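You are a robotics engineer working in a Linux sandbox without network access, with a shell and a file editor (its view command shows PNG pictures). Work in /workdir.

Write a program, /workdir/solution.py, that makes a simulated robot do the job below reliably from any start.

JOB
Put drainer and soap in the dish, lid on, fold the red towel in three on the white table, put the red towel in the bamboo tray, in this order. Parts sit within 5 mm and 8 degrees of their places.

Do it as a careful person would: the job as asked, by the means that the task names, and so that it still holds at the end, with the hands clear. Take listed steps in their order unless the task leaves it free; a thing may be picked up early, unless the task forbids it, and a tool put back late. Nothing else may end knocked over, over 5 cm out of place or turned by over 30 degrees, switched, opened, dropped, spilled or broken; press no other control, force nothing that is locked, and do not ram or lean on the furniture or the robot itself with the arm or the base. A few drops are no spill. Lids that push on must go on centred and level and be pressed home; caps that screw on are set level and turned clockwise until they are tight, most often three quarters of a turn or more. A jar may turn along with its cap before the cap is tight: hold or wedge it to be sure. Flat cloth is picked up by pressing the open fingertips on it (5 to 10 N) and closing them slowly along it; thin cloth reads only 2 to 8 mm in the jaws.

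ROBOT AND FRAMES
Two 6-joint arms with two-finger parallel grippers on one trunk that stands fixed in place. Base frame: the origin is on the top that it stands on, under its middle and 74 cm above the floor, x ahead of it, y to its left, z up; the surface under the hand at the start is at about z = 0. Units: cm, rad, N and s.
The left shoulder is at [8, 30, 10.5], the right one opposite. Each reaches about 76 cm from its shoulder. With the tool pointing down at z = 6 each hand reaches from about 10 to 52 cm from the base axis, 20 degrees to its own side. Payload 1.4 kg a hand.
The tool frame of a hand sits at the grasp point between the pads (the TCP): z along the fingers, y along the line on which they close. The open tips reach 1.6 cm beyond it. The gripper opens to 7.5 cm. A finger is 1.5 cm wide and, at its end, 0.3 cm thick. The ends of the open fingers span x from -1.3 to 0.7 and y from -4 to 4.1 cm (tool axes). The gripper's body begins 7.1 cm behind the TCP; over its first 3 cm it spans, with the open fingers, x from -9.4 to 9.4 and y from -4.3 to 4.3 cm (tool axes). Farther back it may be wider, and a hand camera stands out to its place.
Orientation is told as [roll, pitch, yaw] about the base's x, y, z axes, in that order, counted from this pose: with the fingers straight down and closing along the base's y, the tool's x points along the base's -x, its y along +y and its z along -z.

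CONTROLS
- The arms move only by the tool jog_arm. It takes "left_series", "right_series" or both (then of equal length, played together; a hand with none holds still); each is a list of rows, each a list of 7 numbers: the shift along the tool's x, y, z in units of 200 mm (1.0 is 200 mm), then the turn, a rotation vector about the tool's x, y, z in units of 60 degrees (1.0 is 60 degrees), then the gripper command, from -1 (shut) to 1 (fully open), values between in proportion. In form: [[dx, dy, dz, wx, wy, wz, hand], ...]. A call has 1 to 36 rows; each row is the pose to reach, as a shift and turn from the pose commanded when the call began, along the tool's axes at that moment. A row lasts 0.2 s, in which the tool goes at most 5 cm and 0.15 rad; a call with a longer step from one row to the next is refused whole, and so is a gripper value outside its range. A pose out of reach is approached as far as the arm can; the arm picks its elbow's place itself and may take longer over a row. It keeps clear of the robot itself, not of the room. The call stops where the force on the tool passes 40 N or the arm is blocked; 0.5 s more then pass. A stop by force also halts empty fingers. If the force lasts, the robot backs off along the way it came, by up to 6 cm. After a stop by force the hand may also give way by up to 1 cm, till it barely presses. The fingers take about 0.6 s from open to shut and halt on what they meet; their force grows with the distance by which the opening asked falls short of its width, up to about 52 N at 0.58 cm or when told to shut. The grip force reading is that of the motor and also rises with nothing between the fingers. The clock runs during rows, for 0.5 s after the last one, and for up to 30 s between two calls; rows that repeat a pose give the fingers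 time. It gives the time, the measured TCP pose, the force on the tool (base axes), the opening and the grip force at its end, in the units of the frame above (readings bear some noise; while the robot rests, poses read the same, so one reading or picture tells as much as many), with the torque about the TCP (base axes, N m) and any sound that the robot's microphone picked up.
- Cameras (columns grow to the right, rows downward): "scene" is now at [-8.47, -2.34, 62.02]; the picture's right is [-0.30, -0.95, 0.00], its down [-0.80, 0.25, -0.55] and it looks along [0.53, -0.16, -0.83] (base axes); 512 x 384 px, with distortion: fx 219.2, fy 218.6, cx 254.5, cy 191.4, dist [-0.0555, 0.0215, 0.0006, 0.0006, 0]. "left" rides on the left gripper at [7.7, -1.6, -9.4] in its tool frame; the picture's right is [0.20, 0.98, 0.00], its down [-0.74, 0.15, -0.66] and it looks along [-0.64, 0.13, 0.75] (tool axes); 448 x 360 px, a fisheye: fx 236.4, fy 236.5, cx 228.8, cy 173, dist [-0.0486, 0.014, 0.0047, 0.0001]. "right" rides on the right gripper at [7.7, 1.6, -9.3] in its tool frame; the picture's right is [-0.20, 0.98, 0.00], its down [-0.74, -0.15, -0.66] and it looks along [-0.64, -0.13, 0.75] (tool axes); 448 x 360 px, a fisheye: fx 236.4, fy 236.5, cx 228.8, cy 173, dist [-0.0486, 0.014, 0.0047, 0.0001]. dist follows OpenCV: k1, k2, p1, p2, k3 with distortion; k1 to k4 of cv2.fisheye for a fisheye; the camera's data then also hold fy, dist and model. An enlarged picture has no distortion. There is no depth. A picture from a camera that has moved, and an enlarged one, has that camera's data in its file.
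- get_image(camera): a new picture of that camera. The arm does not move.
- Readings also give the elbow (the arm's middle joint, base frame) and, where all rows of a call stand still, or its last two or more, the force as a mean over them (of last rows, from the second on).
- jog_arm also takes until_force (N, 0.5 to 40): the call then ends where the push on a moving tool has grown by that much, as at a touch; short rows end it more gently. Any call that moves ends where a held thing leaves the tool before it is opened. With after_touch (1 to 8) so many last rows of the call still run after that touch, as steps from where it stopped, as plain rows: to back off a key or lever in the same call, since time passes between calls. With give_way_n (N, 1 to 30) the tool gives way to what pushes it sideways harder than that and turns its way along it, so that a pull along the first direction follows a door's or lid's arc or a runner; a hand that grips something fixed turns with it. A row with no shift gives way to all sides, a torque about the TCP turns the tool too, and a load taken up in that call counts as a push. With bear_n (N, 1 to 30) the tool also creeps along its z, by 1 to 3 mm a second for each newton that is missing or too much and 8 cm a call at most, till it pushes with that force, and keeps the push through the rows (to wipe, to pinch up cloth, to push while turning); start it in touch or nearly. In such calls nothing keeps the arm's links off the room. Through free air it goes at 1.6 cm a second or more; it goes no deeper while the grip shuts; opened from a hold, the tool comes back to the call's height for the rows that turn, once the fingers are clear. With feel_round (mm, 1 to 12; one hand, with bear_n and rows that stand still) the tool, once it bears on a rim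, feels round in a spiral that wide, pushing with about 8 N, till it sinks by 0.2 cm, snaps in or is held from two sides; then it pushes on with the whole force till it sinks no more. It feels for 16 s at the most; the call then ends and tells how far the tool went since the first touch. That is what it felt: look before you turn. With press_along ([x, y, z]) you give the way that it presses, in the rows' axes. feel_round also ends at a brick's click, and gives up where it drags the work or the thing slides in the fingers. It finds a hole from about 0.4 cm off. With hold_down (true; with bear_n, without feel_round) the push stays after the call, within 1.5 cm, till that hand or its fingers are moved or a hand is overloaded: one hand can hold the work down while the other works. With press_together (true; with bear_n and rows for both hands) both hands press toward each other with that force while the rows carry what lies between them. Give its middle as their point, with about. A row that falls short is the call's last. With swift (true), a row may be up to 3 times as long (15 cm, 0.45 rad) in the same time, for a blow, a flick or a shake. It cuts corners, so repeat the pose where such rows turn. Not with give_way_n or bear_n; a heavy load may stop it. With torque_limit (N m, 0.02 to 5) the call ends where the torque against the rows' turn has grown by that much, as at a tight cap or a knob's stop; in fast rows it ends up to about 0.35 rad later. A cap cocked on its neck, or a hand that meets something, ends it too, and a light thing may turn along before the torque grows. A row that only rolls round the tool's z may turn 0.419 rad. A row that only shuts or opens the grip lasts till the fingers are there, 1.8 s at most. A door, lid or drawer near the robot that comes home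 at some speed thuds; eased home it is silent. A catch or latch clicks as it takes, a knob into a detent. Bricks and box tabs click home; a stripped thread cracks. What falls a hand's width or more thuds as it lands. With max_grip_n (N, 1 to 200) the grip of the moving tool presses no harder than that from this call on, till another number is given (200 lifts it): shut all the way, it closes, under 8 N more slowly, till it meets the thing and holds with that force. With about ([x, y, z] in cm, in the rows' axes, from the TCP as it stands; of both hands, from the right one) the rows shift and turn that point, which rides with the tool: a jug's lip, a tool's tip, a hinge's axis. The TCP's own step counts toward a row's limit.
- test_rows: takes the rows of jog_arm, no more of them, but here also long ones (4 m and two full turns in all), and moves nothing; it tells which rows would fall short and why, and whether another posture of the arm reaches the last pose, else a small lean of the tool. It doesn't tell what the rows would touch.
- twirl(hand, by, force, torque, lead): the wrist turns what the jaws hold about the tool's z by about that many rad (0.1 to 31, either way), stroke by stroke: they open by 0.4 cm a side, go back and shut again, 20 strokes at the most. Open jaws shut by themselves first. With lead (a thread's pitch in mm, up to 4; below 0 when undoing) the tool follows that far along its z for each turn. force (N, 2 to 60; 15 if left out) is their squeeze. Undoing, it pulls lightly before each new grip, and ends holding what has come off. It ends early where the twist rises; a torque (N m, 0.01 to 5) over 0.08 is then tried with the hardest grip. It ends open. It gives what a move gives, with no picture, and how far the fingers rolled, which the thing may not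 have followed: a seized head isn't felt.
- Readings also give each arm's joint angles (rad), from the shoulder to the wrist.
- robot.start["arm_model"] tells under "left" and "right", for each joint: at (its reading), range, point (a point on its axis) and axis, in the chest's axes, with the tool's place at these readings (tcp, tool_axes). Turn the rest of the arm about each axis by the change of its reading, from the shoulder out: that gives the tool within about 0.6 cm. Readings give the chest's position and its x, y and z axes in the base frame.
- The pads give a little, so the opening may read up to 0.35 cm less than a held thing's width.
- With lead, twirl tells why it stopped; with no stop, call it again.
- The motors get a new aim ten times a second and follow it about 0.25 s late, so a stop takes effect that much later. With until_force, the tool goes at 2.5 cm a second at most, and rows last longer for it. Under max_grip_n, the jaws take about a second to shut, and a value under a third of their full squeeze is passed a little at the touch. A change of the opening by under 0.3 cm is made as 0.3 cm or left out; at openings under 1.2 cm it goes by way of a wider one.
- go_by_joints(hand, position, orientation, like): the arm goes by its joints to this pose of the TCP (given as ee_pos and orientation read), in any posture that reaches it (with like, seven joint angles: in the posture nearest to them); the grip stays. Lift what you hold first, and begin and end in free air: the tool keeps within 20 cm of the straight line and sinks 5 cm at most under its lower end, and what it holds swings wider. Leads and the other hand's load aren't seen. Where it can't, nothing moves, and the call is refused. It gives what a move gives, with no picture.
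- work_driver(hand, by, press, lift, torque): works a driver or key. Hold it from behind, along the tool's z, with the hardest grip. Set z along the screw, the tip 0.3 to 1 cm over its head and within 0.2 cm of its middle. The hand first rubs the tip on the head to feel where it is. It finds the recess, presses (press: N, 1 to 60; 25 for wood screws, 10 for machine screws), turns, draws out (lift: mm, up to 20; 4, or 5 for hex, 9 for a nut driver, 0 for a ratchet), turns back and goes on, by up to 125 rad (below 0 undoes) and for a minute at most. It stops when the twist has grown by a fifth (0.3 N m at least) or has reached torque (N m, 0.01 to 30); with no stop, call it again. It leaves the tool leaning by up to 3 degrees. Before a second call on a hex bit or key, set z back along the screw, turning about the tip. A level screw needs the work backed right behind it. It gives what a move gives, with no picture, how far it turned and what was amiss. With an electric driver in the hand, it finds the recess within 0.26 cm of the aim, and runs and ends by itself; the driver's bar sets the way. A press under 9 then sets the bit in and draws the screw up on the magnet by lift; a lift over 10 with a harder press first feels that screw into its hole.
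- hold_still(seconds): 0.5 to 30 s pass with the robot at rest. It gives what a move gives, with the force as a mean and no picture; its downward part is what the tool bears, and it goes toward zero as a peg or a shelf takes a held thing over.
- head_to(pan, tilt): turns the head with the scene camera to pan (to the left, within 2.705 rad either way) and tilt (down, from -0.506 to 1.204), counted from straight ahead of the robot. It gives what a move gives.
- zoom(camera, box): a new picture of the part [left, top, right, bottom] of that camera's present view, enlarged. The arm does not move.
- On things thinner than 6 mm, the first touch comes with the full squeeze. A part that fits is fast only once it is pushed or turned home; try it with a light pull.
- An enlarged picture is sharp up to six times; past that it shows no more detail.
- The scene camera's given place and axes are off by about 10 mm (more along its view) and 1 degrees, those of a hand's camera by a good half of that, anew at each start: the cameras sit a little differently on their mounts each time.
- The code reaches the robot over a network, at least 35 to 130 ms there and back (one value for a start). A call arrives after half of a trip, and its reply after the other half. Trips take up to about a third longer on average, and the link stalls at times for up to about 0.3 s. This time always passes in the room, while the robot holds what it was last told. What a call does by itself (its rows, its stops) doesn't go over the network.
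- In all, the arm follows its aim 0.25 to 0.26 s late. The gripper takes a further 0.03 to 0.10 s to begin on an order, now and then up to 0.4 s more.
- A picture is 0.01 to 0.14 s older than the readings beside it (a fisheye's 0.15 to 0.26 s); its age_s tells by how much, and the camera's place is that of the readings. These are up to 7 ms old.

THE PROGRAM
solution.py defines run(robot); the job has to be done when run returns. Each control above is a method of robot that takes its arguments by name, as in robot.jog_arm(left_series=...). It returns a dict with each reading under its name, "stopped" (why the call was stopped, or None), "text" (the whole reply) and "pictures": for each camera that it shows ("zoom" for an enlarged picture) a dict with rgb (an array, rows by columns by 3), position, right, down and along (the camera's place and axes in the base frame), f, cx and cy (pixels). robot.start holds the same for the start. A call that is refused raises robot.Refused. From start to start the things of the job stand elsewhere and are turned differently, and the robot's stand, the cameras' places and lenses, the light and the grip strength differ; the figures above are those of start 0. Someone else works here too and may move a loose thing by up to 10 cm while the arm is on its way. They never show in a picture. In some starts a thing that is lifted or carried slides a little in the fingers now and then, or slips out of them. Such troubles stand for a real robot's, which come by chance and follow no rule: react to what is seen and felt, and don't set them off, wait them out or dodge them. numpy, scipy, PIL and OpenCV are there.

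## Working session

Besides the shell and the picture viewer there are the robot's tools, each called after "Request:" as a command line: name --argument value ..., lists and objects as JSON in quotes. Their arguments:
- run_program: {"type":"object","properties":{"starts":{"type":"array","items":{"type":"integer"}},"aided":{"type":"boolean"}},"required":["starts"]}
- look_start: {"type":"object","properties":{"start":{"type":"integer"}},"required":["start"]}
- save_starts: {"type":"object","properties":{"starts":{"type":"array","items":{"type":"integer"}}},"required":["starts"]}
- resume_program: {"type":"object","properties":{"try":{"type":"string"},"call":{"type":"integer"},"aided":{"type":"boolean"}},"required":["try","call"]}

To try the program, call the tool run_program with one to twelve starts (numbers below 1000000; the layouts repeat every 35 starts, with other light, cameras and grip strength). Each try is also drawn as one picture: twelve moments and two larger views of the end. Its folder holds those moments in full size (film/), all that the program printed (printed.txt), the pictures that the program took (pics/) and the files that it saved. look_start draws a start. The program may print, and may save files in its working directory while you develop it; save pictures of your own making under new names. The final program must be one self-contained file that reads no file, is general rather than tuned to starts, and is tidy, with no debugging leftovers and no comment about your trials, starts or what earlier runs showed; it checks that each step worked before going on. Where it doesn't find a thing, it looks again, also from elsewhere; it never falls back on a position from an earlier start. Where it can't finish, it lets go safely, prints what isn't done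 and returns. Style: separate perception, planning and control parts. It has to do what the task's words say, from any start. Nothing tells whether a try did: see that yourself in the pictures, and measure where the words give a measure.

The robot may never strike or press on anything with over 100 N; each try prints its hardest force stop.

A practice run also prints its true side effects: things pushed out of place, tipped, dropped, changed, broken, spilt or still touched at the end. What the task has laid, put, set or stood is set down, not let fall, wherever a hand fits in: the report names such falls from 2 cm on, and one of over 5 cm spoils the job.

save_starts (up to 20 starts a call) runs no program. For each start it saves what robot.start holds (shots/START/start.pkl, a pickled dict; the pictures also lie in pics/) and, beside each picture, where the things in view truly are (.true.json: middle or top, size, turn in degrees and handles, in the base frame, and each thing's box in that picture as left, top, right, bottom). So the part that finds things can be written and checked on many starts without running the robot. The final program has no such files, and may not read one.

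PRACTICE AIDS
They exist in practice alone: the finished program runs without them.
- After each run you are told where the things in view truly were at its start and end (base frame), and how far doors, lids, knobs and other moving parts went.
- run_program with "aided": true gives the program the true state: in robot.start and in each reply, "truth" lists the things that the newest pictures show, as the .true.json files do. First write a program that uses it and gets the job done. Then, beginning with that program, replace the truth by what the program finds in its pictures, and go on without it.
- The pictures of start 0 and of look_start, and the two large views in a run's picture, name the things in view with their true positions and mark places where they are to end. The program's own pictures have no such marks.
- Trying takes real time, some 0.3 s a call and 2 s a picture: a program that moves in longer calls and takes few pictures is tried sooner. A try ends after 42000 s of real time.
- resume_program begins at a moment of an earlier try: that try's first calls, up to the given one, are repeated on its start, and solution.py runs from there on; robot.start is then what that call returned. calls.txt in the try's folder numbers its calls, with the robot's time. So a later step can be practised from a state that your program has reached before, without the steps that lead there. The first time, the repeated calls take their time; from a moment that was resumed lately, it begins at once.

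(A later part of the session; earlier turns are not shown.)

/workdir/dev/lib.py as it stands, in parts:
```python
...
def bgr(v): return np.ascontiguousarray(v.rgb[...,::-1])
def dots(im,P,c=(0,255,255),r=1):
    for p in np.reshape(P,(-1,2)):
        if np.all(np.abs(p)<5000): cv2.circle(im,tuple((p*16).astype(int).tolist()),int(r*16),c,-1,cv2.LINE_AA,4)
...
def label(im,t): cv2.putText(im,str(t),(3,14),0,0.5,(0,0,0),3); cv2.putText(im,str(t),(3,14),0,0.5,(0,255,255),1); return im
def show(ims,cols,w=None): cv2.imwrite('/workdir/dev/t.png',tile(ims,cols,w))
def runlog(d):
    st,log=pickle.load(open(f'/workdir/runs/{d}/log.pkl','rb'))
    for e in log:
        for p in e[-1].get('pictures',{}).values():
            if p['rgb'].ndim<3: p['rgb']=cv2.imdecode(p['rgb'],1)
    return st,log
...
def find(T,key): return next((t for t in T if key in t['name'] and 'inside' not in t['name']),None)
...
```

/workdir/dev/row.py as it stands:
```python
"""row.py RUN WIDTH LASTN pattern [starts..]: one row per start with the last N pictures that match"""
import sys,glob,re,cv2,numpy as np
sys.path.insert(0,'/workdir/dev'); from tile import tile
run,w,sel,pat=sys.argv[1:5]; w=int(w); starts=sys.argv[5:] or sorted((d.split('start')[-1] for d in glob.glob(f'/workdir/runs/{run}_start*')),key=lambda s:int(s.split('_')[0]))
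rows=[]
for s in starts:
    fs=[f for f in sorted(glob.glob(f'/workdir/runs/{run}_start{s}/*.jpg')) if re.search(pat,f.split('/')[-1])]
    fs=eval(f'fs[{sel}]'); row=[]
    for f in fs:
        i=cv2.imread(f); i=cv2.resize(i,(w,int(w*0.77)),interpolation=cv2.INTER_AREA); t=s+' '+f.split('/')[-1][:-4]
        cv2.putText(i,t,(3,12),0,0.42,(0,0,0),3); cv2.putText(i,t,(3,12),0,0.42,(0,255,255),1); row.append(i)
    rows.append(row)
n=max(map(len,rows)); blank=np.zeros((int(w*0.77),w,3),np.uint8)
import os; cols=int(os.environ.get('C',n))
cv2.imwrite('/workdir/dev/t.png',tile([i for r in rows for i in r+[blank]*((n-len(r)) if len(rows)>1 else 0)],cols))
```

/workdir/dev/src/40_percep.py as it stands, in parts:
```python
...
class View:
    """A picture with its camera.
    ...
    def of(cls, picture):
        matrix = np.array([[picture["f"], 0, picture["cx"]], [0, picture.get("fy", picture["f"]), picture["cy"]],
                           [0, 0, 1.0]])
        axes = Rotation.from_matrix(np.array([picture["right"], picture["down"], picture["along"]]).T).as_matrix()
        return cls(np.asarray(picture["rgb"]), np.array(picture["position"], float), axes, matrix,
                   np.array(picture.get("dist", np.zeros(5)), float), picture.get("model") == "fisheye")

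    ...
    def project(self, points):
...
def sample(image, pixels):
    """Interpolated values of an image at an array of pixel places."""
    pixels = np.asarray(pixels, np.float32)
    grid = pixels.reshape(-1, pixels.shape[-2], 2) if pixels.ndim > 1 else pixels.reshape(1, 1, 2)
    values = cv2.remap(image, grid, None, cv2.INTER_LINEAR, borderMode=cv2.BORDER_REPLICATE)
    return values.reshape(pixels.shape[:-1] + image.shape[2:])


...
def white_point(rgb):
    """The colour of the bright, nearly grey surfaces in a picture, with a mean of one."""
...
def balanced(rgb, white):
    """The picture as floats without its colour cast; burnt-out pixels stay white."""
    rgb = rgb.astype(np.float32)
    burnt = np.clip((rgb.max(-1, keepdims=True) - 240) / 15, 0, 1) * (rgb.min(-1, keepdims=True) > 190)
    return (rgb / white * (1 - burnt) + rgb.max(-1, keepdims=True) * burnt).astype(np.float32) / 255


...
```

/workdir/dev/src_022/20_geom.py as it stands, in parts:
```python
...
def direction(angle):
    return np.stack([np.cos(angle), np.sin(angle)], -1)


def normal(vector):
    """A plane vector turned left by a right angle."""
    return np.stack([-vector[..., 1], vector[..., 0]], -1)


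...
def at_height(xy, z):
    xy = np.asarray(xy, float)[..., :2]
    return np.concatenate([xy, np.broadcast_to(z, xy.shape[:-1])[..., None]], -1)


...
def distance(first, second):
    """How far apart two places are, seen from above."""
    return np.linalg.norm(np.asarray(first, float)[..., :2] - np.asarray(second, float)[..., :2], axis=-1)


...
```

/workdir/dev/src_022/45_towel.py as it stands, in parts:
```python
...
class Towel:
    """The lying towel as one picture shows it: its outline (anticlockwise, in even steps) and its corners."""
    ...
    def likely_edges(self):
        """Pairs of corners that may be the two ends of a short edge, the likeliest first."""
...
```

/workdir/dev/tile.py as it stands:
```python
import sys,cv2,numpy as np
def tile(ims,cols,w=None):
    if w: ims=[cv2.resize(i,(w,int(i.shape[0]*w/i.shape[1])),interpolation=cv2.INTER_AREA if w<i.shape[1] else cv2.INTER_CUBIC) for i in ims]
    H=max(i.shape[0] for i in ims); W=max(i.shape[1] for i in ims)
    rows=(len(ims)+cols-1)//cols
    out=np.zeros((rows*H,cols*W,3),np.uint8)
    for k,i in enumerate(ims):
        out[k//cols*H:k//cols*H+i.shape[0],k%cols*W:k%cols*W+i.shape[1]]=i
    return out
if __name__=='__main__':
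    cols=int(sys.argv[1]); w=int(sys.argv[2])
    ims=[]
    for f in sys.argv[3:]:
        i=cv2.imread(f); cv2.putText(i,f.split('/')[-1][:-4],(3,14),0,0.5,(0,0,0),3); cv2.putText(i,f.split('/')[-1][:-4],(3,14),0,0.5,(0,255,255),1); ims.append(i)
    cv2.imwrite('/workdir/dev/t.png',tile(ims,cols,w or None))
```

View /workdir/dev/t.png

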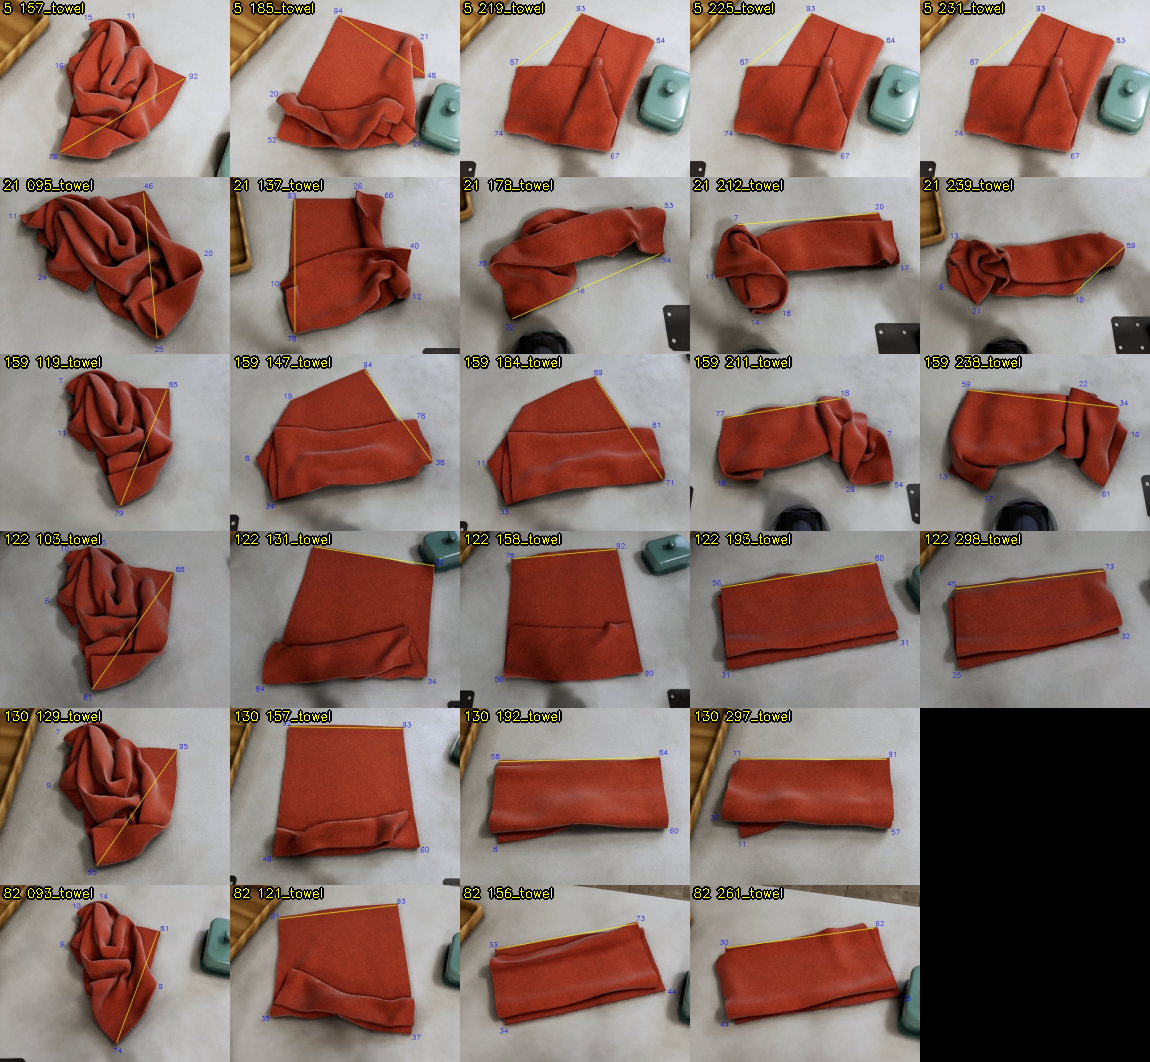

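```bash
cd /workdir; C=6 python3 dev/row.py 022 250 ':2' 'leg' 5 21 159 122 130 82 43 94 167 204; for s in 5 21 159 122 130 82 43 94 167 204; do echo == $s; grep -E ' T (look|leg)| pinch | aimed ' runs/022_start$s/out.txt | head -8 | cut -c1-150; done
```

```text
== 5
157 142s/351 T look [[49.5,8.9,0.4],[34.1,12.3,0.3],[28.0,11.3,3.3],[37.4,-7.2,0.3]] 0.26 6.00
157 142s/354 pinch left [25.75,9.85] 0.00 0.00
158 150s/362 pinch right [36.48,-3.26] 0.00 0.00
161 154s/369 aimed left [-0.8,0.4] 0.86
162 154s/371 aimed right [-0.2,-0.2] 0.94
172 167s/451 T leg [[46.4,-18.5,11.6],[54.3,2.6,3.6],[51.1,10.8,48.5],[48.3,-9.5,40.7]] 0.12 49.30
174 173s/479 T leg [[31.2,-12.7,0.3],[48.3,6.4,0.3],[24.0,16.5,7.2],[17.5,-3.9,1.6]] 0.51 7.20
185 181s/500 T look [[31.2,-12.7,0.3],[48.3,6.4,0.3],[27.0,14.5,1.0],[17.5,-3.8,1.7]] 0.51 5.90
== 21
95 79s/188 T look [[43.8,8.5,0.8],[31.1,-1.1,0.3],[27.8,-8.1,3.0],[49.1,-10.4,0.3]] 0.27 5.90
95 79s/193 pinch left [45.42,-8.59] 0.50 0.95
96 87s/201 pinch right [28.14,-10.37] 0.10 0.10
99 92s/211 aimed left [0.2,-0.5] 0.95
100 92s/212 aimed right [-1.3,-1.4] 0.84
109 101s/268 aimed left [0.1,-0.4] 0.93
116 108s/312 aimed left [-0.1,-0.4] 0.95
124 129s/417 T leg [[47.1,3.2,3.5],[60.3,-14.3,9.4],[50.0,-11.7,45.2],[51.5,8.7,45.5]] 0.09 50.70
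== 159
119 112s/214 T look [[42.2,16.8,0.3],[27.6,11.5,0.3],[21.4,7.5,3.1],[41.1,-3.2,0.3]] 0.27 5.80
119 112s/218 pinch left [21.29,4.37] 0.00 0.10
120 120s/228 pinch right [38.26,-0.01] 0.10 0.07
123 125s/238 aimed left [-1.3,1.9] 0.94
124 125s/240 aimed right [0.3,0.6] 0.94
134 144s/365 T leg [[52.7,-2.1,8.9],[43.6,6.6,18.1],[47.7,11.2,49.2],[50.4,-13.0,44.8]] 0.13 51.70
136 150s/401 T leg [[41.6,-3.3,0.3],[21.8,10.3,0.3],[18.9,10.4,5.5],[19.9,-13.0,1.8]] 0.44 8.20
147 158s/421 T look [[41.6,-3.3,0.3],[21.8,10.3,0.3],[11.7,13.1,1.8],[19.0,-13.8,0.7]] 0.46 3.30
== 122
103 85s/195 T look [[47.3,11.3,0.3],[31.4,10.0,0.3],[24.4,6.3,3.0],[42.2,-7.6,0.3]] 0.27 5.90
103 85s/199 pinch left [23.72,4.11] 0.00 0.03
104 93s/208 pinch right [40.11,-4.18] 0.00 0.00
107 97s/217 aimed left [-1.0,1.5] 0.93
108 97s/218 aimed right [0.6,-0.6] 0.89
118 116s/330 T leg [[45.5,-22.6,12.1],[50.5,4.0,3.5],[46.9,10.6,50.1],[48.7,-12.7,46.2]] 0.12 51.50
120 122s/359 T leg [[38.7,-21.8,2.9],[46.4,6.1,0.3],[19.1,10.5,7.5],[18.8,-11.1,2.8]] 0.64 7.50
131 130s/380 T look [[38.7,-21.8,2.9],[46.4,6.1,0.3],[12.8,14.5,0.3],[16.1,-14.0,1.8]] 0.66 3.40
== 130
129 114s/267 T look [[47.4,16.9,0.3],[32.1,13.7,0.3],[26.8,10.2,3.6],[44.5,-2.5,0.3]] 0.28 6.10
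129 114s/271 pinch left [25.85,7.61] 0.00 0.00
130 122s/284 pinch right [41.97,0.52] 0.20 0.18
133 126s/294 aimed left [-1.0,1.3] 0.78
134 126s/295 aimed right [0.6,1.4] 0.91
144 144s/410 T leg [[58.6,-11.6,3.7],[46.7,13.1,2.6],[47.2,11.6,49.2],[48.3,-11.3,42.5]] 0.11 49.20
146 150s/435 T leg [[47.3,-15.9,0.3],[47.4,13.7,0.3],[18.7,11.3,6.9],[17.3,-11.4,1.4]] 0.71 6.90
157 158s/453 T look [[47.3,-15.9,0.3],[47.4,13.7,0.3],[12.9,13.4,1.3],[17.2,-11.4,1.4]] 0.71 4.00
== 82
93 80s/185 T look [[43.5,12.9,0.3],[28.8,12.0,0.4],[11.4,3.5,0.8],[36.9,-6.1,0.3]] 0.30 6.00
93 80s/191 pinch left [15.71,3.59] 0.10 0.27
94 90s/203 pinch right [35.04,-2.17] 0.00 0.03
97 94s/214 aimed left [-0.6,-0.5] 0.96
98 94s/215 aimed right [0.1,-0.4] 0.94
108 111s/317 T leg [[50.6,-3.6,3.5],[57.5,21.9,12.1],[53.2,14.0,45.1],[49.1,-11.0,43.8]] 0.12 50.30
110 117s/345 T leg [[50.0,-5.2,0.3],[46.0,24.2,0.3],[22.3,19.6,3.2],[17.5,-5.0,2.6]] 0.64 7.10
121 125s/363 T look [[50.0,-5.2,0.3],[46.0,24.2,0.3],[21.9,21.1,2.2],[17.0,-7.0,1.4]] 0.64 4.00
== 43
105 93s/212 T look [[50.5,9.3,1.4],[34.7,5.7,0.3],[20.3,-6.9,0.3],[48.5,-10.8,0.3]] 0.33 5.80
105 93s/216 pinch left [24.47,-5.96] 0.00 0.30
106 102s/228 pinch right [45.33,-8.14] 0.10 0.07
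109 106s/236 aimed left [0.0,0.1] 0.96
110 106s/237 aimed right [1.4,1.6] 0.81
120 126s/365 T leg [[51.9,-9.6,6.1],[51.9,18.0,10.4],[48.7,12.9,45.3],[50.7,-12.3,42.8]] 0.11 49.90
122 132s/396 T leg [[45.1,-11.4,0.3],[39.1,17.6,0.3],[17.9,13.1,3.7],[20.3,-12.7,2.0]] 0.55 7.40
133 140s/415 T look [[45.1,-11.4,0.3],[39.1,17.6,0.3],[16.0,13.8,1.5],[20.0,-12.6,2.0]] 0.56 5.10
== 94
106 94s/192 T look [[45.4,-3.4,0.3],[30.3,-5.8,0.3],[14.3,-17.2,0.5],[42.4,-23.3,0.3]] 0.32 6.00
106 94s/195 pinch left [18.44,-16.62] 0.20 0.55
107 103s/202 pinch right [39.65,-20.29] 0.00 0.00
110 108s/209 aimed left [0.7,1.5] 0.96
111 108s/210 aimed right [1.0,0.3] 0.87
121 124s/301 T leg [[54.4,-14.4,7.8],[39.0,8.7,11.0],[40.4,4.9,47.2],[54.1,-16.5,44.6]] 0.10 51.80
123 131s/341 T leg [[47.1,-20.5,0.3],[28.3,2.2,0.3],[13.0,-11.0,4.1],[27.8,-32.3,2.7]] 0.51 6.60
134 140s/367 T look [[47.1,-20.5,0.3],[28.3,2.2,0.3],[11.4,-11.9,1.5],[27.3,-34.7,1.3]] 0.51 5.90
== 167
130 111s/220 T look [[46.5,9.6,3.8],[36.9,10.8,0.3],[18.3,3.7,0.3],[38.0,-9.8,0.3]] 0.29 5.50
130 111s/223 pinch left [22.47,2.82] 0.00 0.10
131 120s/233 pinch right [39.4,-5.81] 0.00 0.03
134 124s/243 aimed left [-0.9,-0.7] 0.96
135 124s/244 aimed right [0.0,-0.1] 0.94
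144 132s/289 aimed right [-1.0,-2.1] 0.94
152 149s/405 T leg [[56.6,-21.8,13.0],[47.1,2.4,7.0],[42.4,6.4,44.5],[55.7,-13.2,43.3]] 0.10 49.40
154 155s/435 T leg [[44.1,-28.2,0.3],[40.9,-0.1,0.3],[15.9,-7.9,3.5],[28.7,-28.3,1.3]] 0.55 7.00
== 204
98 79s/181 T look [[52.5,9.5,0.9],[36.9,9.7,0.3],[29.9,6.4,3.1],[44.7,-8.2,0.3]] 0.27 5.90
98 79s/184 pinch left [29.12,4.39] 0.00 0.00
99 87s/195 pinch right [43.21,-4.33] 0.10 0.07
102 91s/202 aimed left [-1.9,1.3] 0.93
103 91s/203 aimed right [0.1,-0.5] 0.89
113 108s/306 T leg [[44.2,-10.0,11.6],[55.1,11.0,3.1],[47.9,17.5,49.9],[53.3,-4.5,45.6]] 0.14 50.70
115 114s/336 T leg [[48.3,-15.0,0.9],[47.1,14.6,0.3],[20.5,12.4,7.3],[22.7,-9.4,3.0]] 0.64 7.30
126 122s/358 T look [[48.3,-15.0,0.9],[47.1,14.6,0.3],[13.6,13.2,0.6],[21.6,-10.6,1.4]] 0.65 4.90
```

View /workdir/dev/t.png

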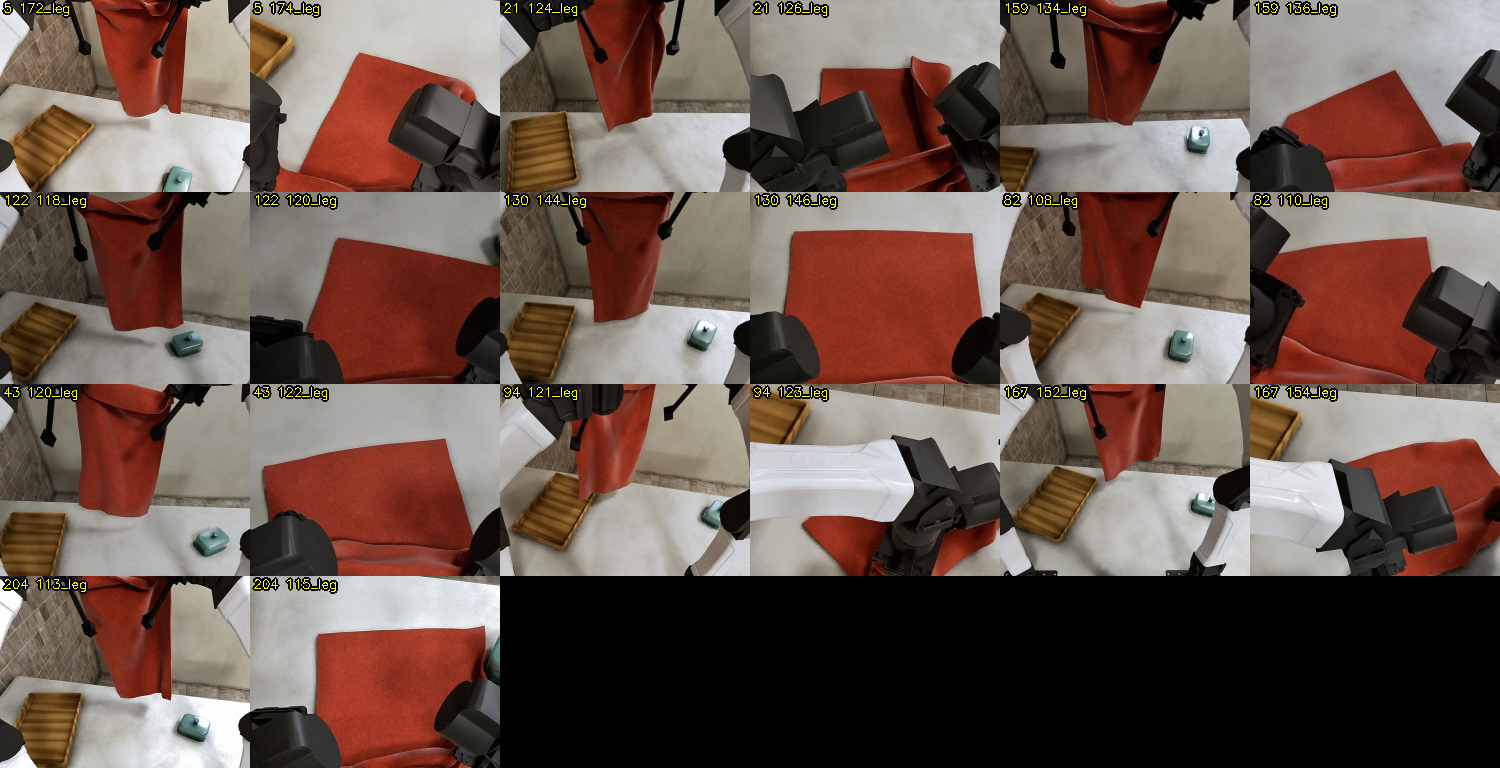

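```bash
cd /workdir/dev; cat > t26.py <<'E'
from lib import *
ims=[]
for s,k,h in ((5,157,161),(21,95,100),(159,119,123),(122,103,107),(130,129,133),(204,98,102)):
    st,log=runlog(f'022_start{s}')
    r=log[k-1][-1]; C=np.array(find(r['truth'],'towel')['own_corners'])
    v=View.of(r['pictures']['zoom']); im=bgr(v).copy(); p=v.project(C[2]).astype(int)
    im=np.pad(im,((100,100),(100,100),(0,0)))[p[1]+20:p[1]+180,p[0]:p[0]+200]; ims.append(label(cv2.resize(im,(448,360),interpolation=cv2.INTER_CUBIC),s))
    r=log[h-1][-1]; v=View.of(list(r['pictures'].values())[0]); im=bgr(v).copy(); dots(im,v.project(C[2]),r=3); ims.append(im)
show(ims,4,360)
E
python3 t26.py
```

```text
(no output)
```

View /workdir/dev/t.png

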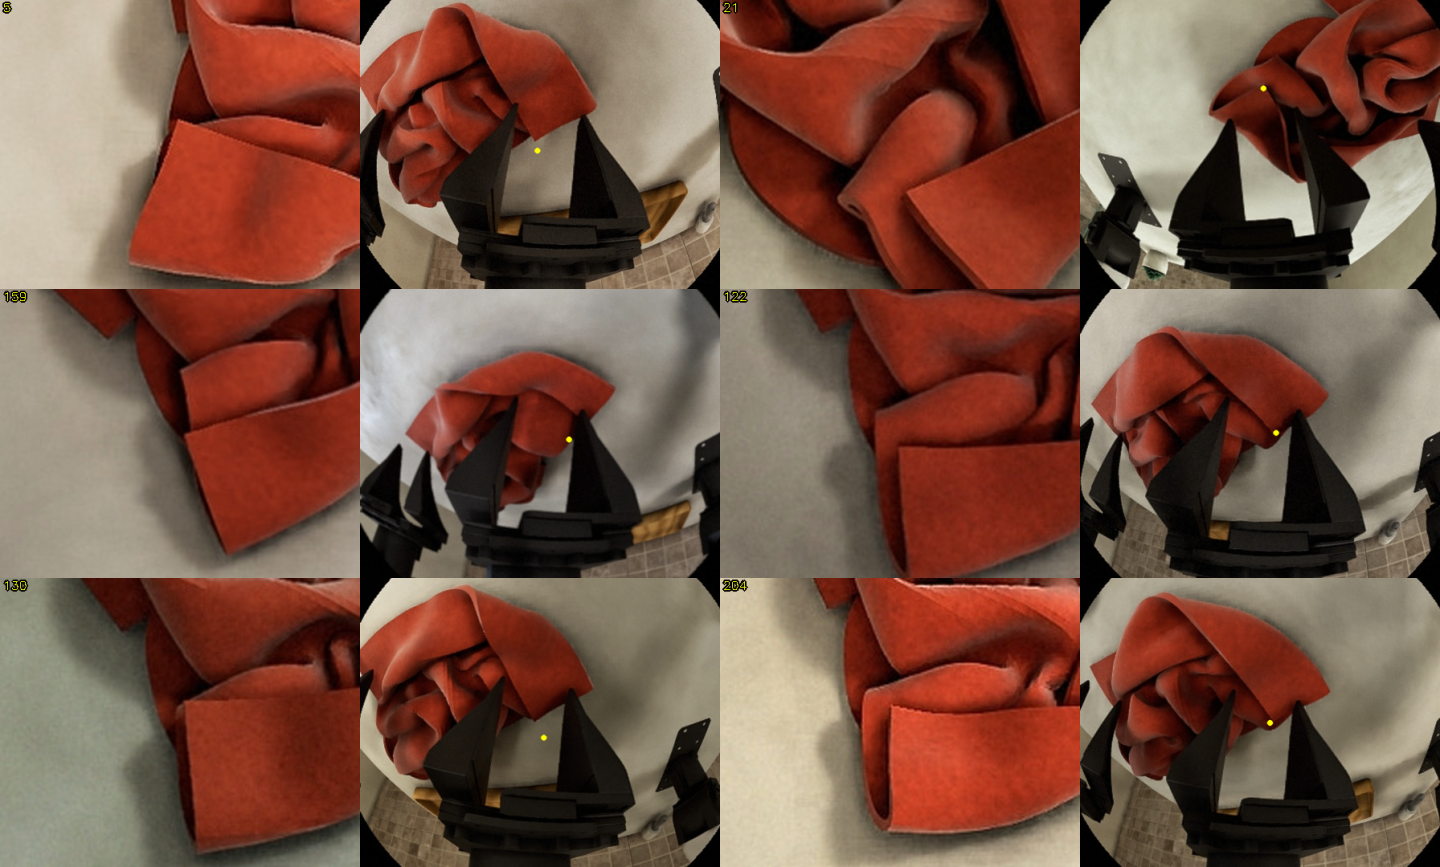

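```bash
cd /workdir/dev; cat > t27.py <<'E'
from lib import *
import re
D=[]
for d in sorted(glob.glob('/workdir/runs/02[12]_start*')):
    L=open(d+'/out.txt').read().split('\n'); ks=[int(l.split()[0]) for l in L if ' T look' in l]
    if not ks: continue
    st,log=runlog(d.split('/')[-1]); r=log[ks[0]-1][-1]
    A=[l for l in L if ' aimed ' in l][:2]
    D.append((int(d.split('start')[-1]),r,[(l.split()[3],log[int(l.split()[0])-1][-1]) for l in A]))
pickle.dump(D,open('heaps.pkl','wb'))
E
python3 t27.py; cat > t28.py <<'E'
from lib import *
for s,r,A in pickle.load(open('heaps.pkl','rb')):
    t=find(r['truth'],'towel'); C=np.array(t['own_corners']); v=View.of(r['pictures']['zoom']); v.rgb=balanced(v.rgb,white_point(v.rgb)); tw=Towel(v,t['centre'][:2])
    shade=np.log(v.rgb[...,0]+0.03)
    out=f'{s:4d} c2z {C[2,2]:.1f}'
    for side,c in zip((1,-1),tw.likely_edges()[0]):
        d,turn,along,across=np.meshgrid(np.arange(3,10,0.15),np.arange(-0.5,0.51,0.04),np.arange(1.2,7,0.4),(-0.25,0.25),indexing='ij')
        way=direction(c.inward-side*np.pi/4+turn)
        P=c.tip+d[...,None]*direction(c.inward+side*np.pi/4)+along[...,None]*way+side*across[...,None]*normal(way)
        S=sample(shade,v.project(at_height(P,0.3)).reshape(len(d),-1,2)).reshape(d.shape)
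        sc=np.percentile(S[...,0]-S[...,1],30,axis=-1); k=np.unravel_index(sc.argmax(),sc.shape)
        out+=f' | near {distance(C,c.tip).argmin()} {distance(C,c.tip).min():.1f} score {sc.max():.2f} d {d[k][0,0]:.1f} turn {turn[k][0,0]:.2f}'
    print(out)
E
python3 t28.py
```

```text
   0 c2z 0.5 | near 2 0.7 score 0.07 d 7.2 turn 0.10 | near 3 2.0 score 0.31 d 7.6 turn 0.34
  10 c2z 2.8 | near 2 2.7 score 0.18 d 8.2 turn 0.50 | near 3 1.1 score 0.54 d 7.5 turn 0.18
   2 c2z 4.4 | near 2 3.1 score 0.04 d 9.9 turn 0.02 | near 3 0.9 score 0.21 d 9.4 turn 0.50
  22 c2z 3.1 | near 2 1.9 score 0.03 d 9.3 turn -0.46 | near 3 1.5 score 0.21 d 9.9 turn -0.14
   4 c2z 3.2 | near 2 4.9 score 0.74 d 6.6 turn -0.02 | near 3 1.7 score 0.55 d 6.9 turn 0.30
   9 c2z 3.2 | near 2 6.4 score 0.87 d 6.9 turn -0.02 | near 3 1.0 score 0.38 d 9.9 turn -0.18
 122 c2z 3.0 | near 2 4.6 score 0.75 d 5.4 turn -0.18 | near 3 0.4 score 0.58 d 5.5 turn 0.14
 130 c2z 3.6 | near 2 3.5 score 0.46 d 6.7 turn 0.14 | near 3 1.3 score 0.83 d 7.5 turn 0.30
 159 c2z 3.1 | near 2 4.3 score 0.44 d 9.1 turn -0.18 | near 3 0.5 score 0.57 d 5.2 turn 0.06
 167 c2z 0.3 | near 2 1.9 score 0.04 d 5.8 turn 0.34 | near 3 1.9 score 0.07 d 5.4 turn -0.06
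 204 c2z 3.1 | near 2 3.1 score 0.35 d 6.9 turn 0.14 | near 3 1.5 score 0.70 d 4.9 turn 0.30
  21 c2z 3.0 | near 2 5.9 score 0.70 d 6.4 turn 0.10 | near 3 2.5 score 0.56 d 3.0 turn -0.06
  43 c2z 0.3 | near 2 1.4 score 0.82 d 7.5 turn 0.50 | near 3 0.8 score 0.56 d 9.9 turn -0.10
   5 c2z 3.3 | near 2 3.7 score 0.61 d 6.6 turn 0.14 | near 3 1.8 score 0.60 d 5.4 turn -0.06
  82 c2z 0.8 | near 2 1.2 score 0.06 d 5.5 turn 0.42 | near 3 1.5 score 0.43 d 6.4 turn 0.46
  94 c2z 0.5 | near 2 1.4 score 0.06 d 7.0 turn 0.46 | near 3 2.9 score 0.49 d 9.3 turn -0.06
```

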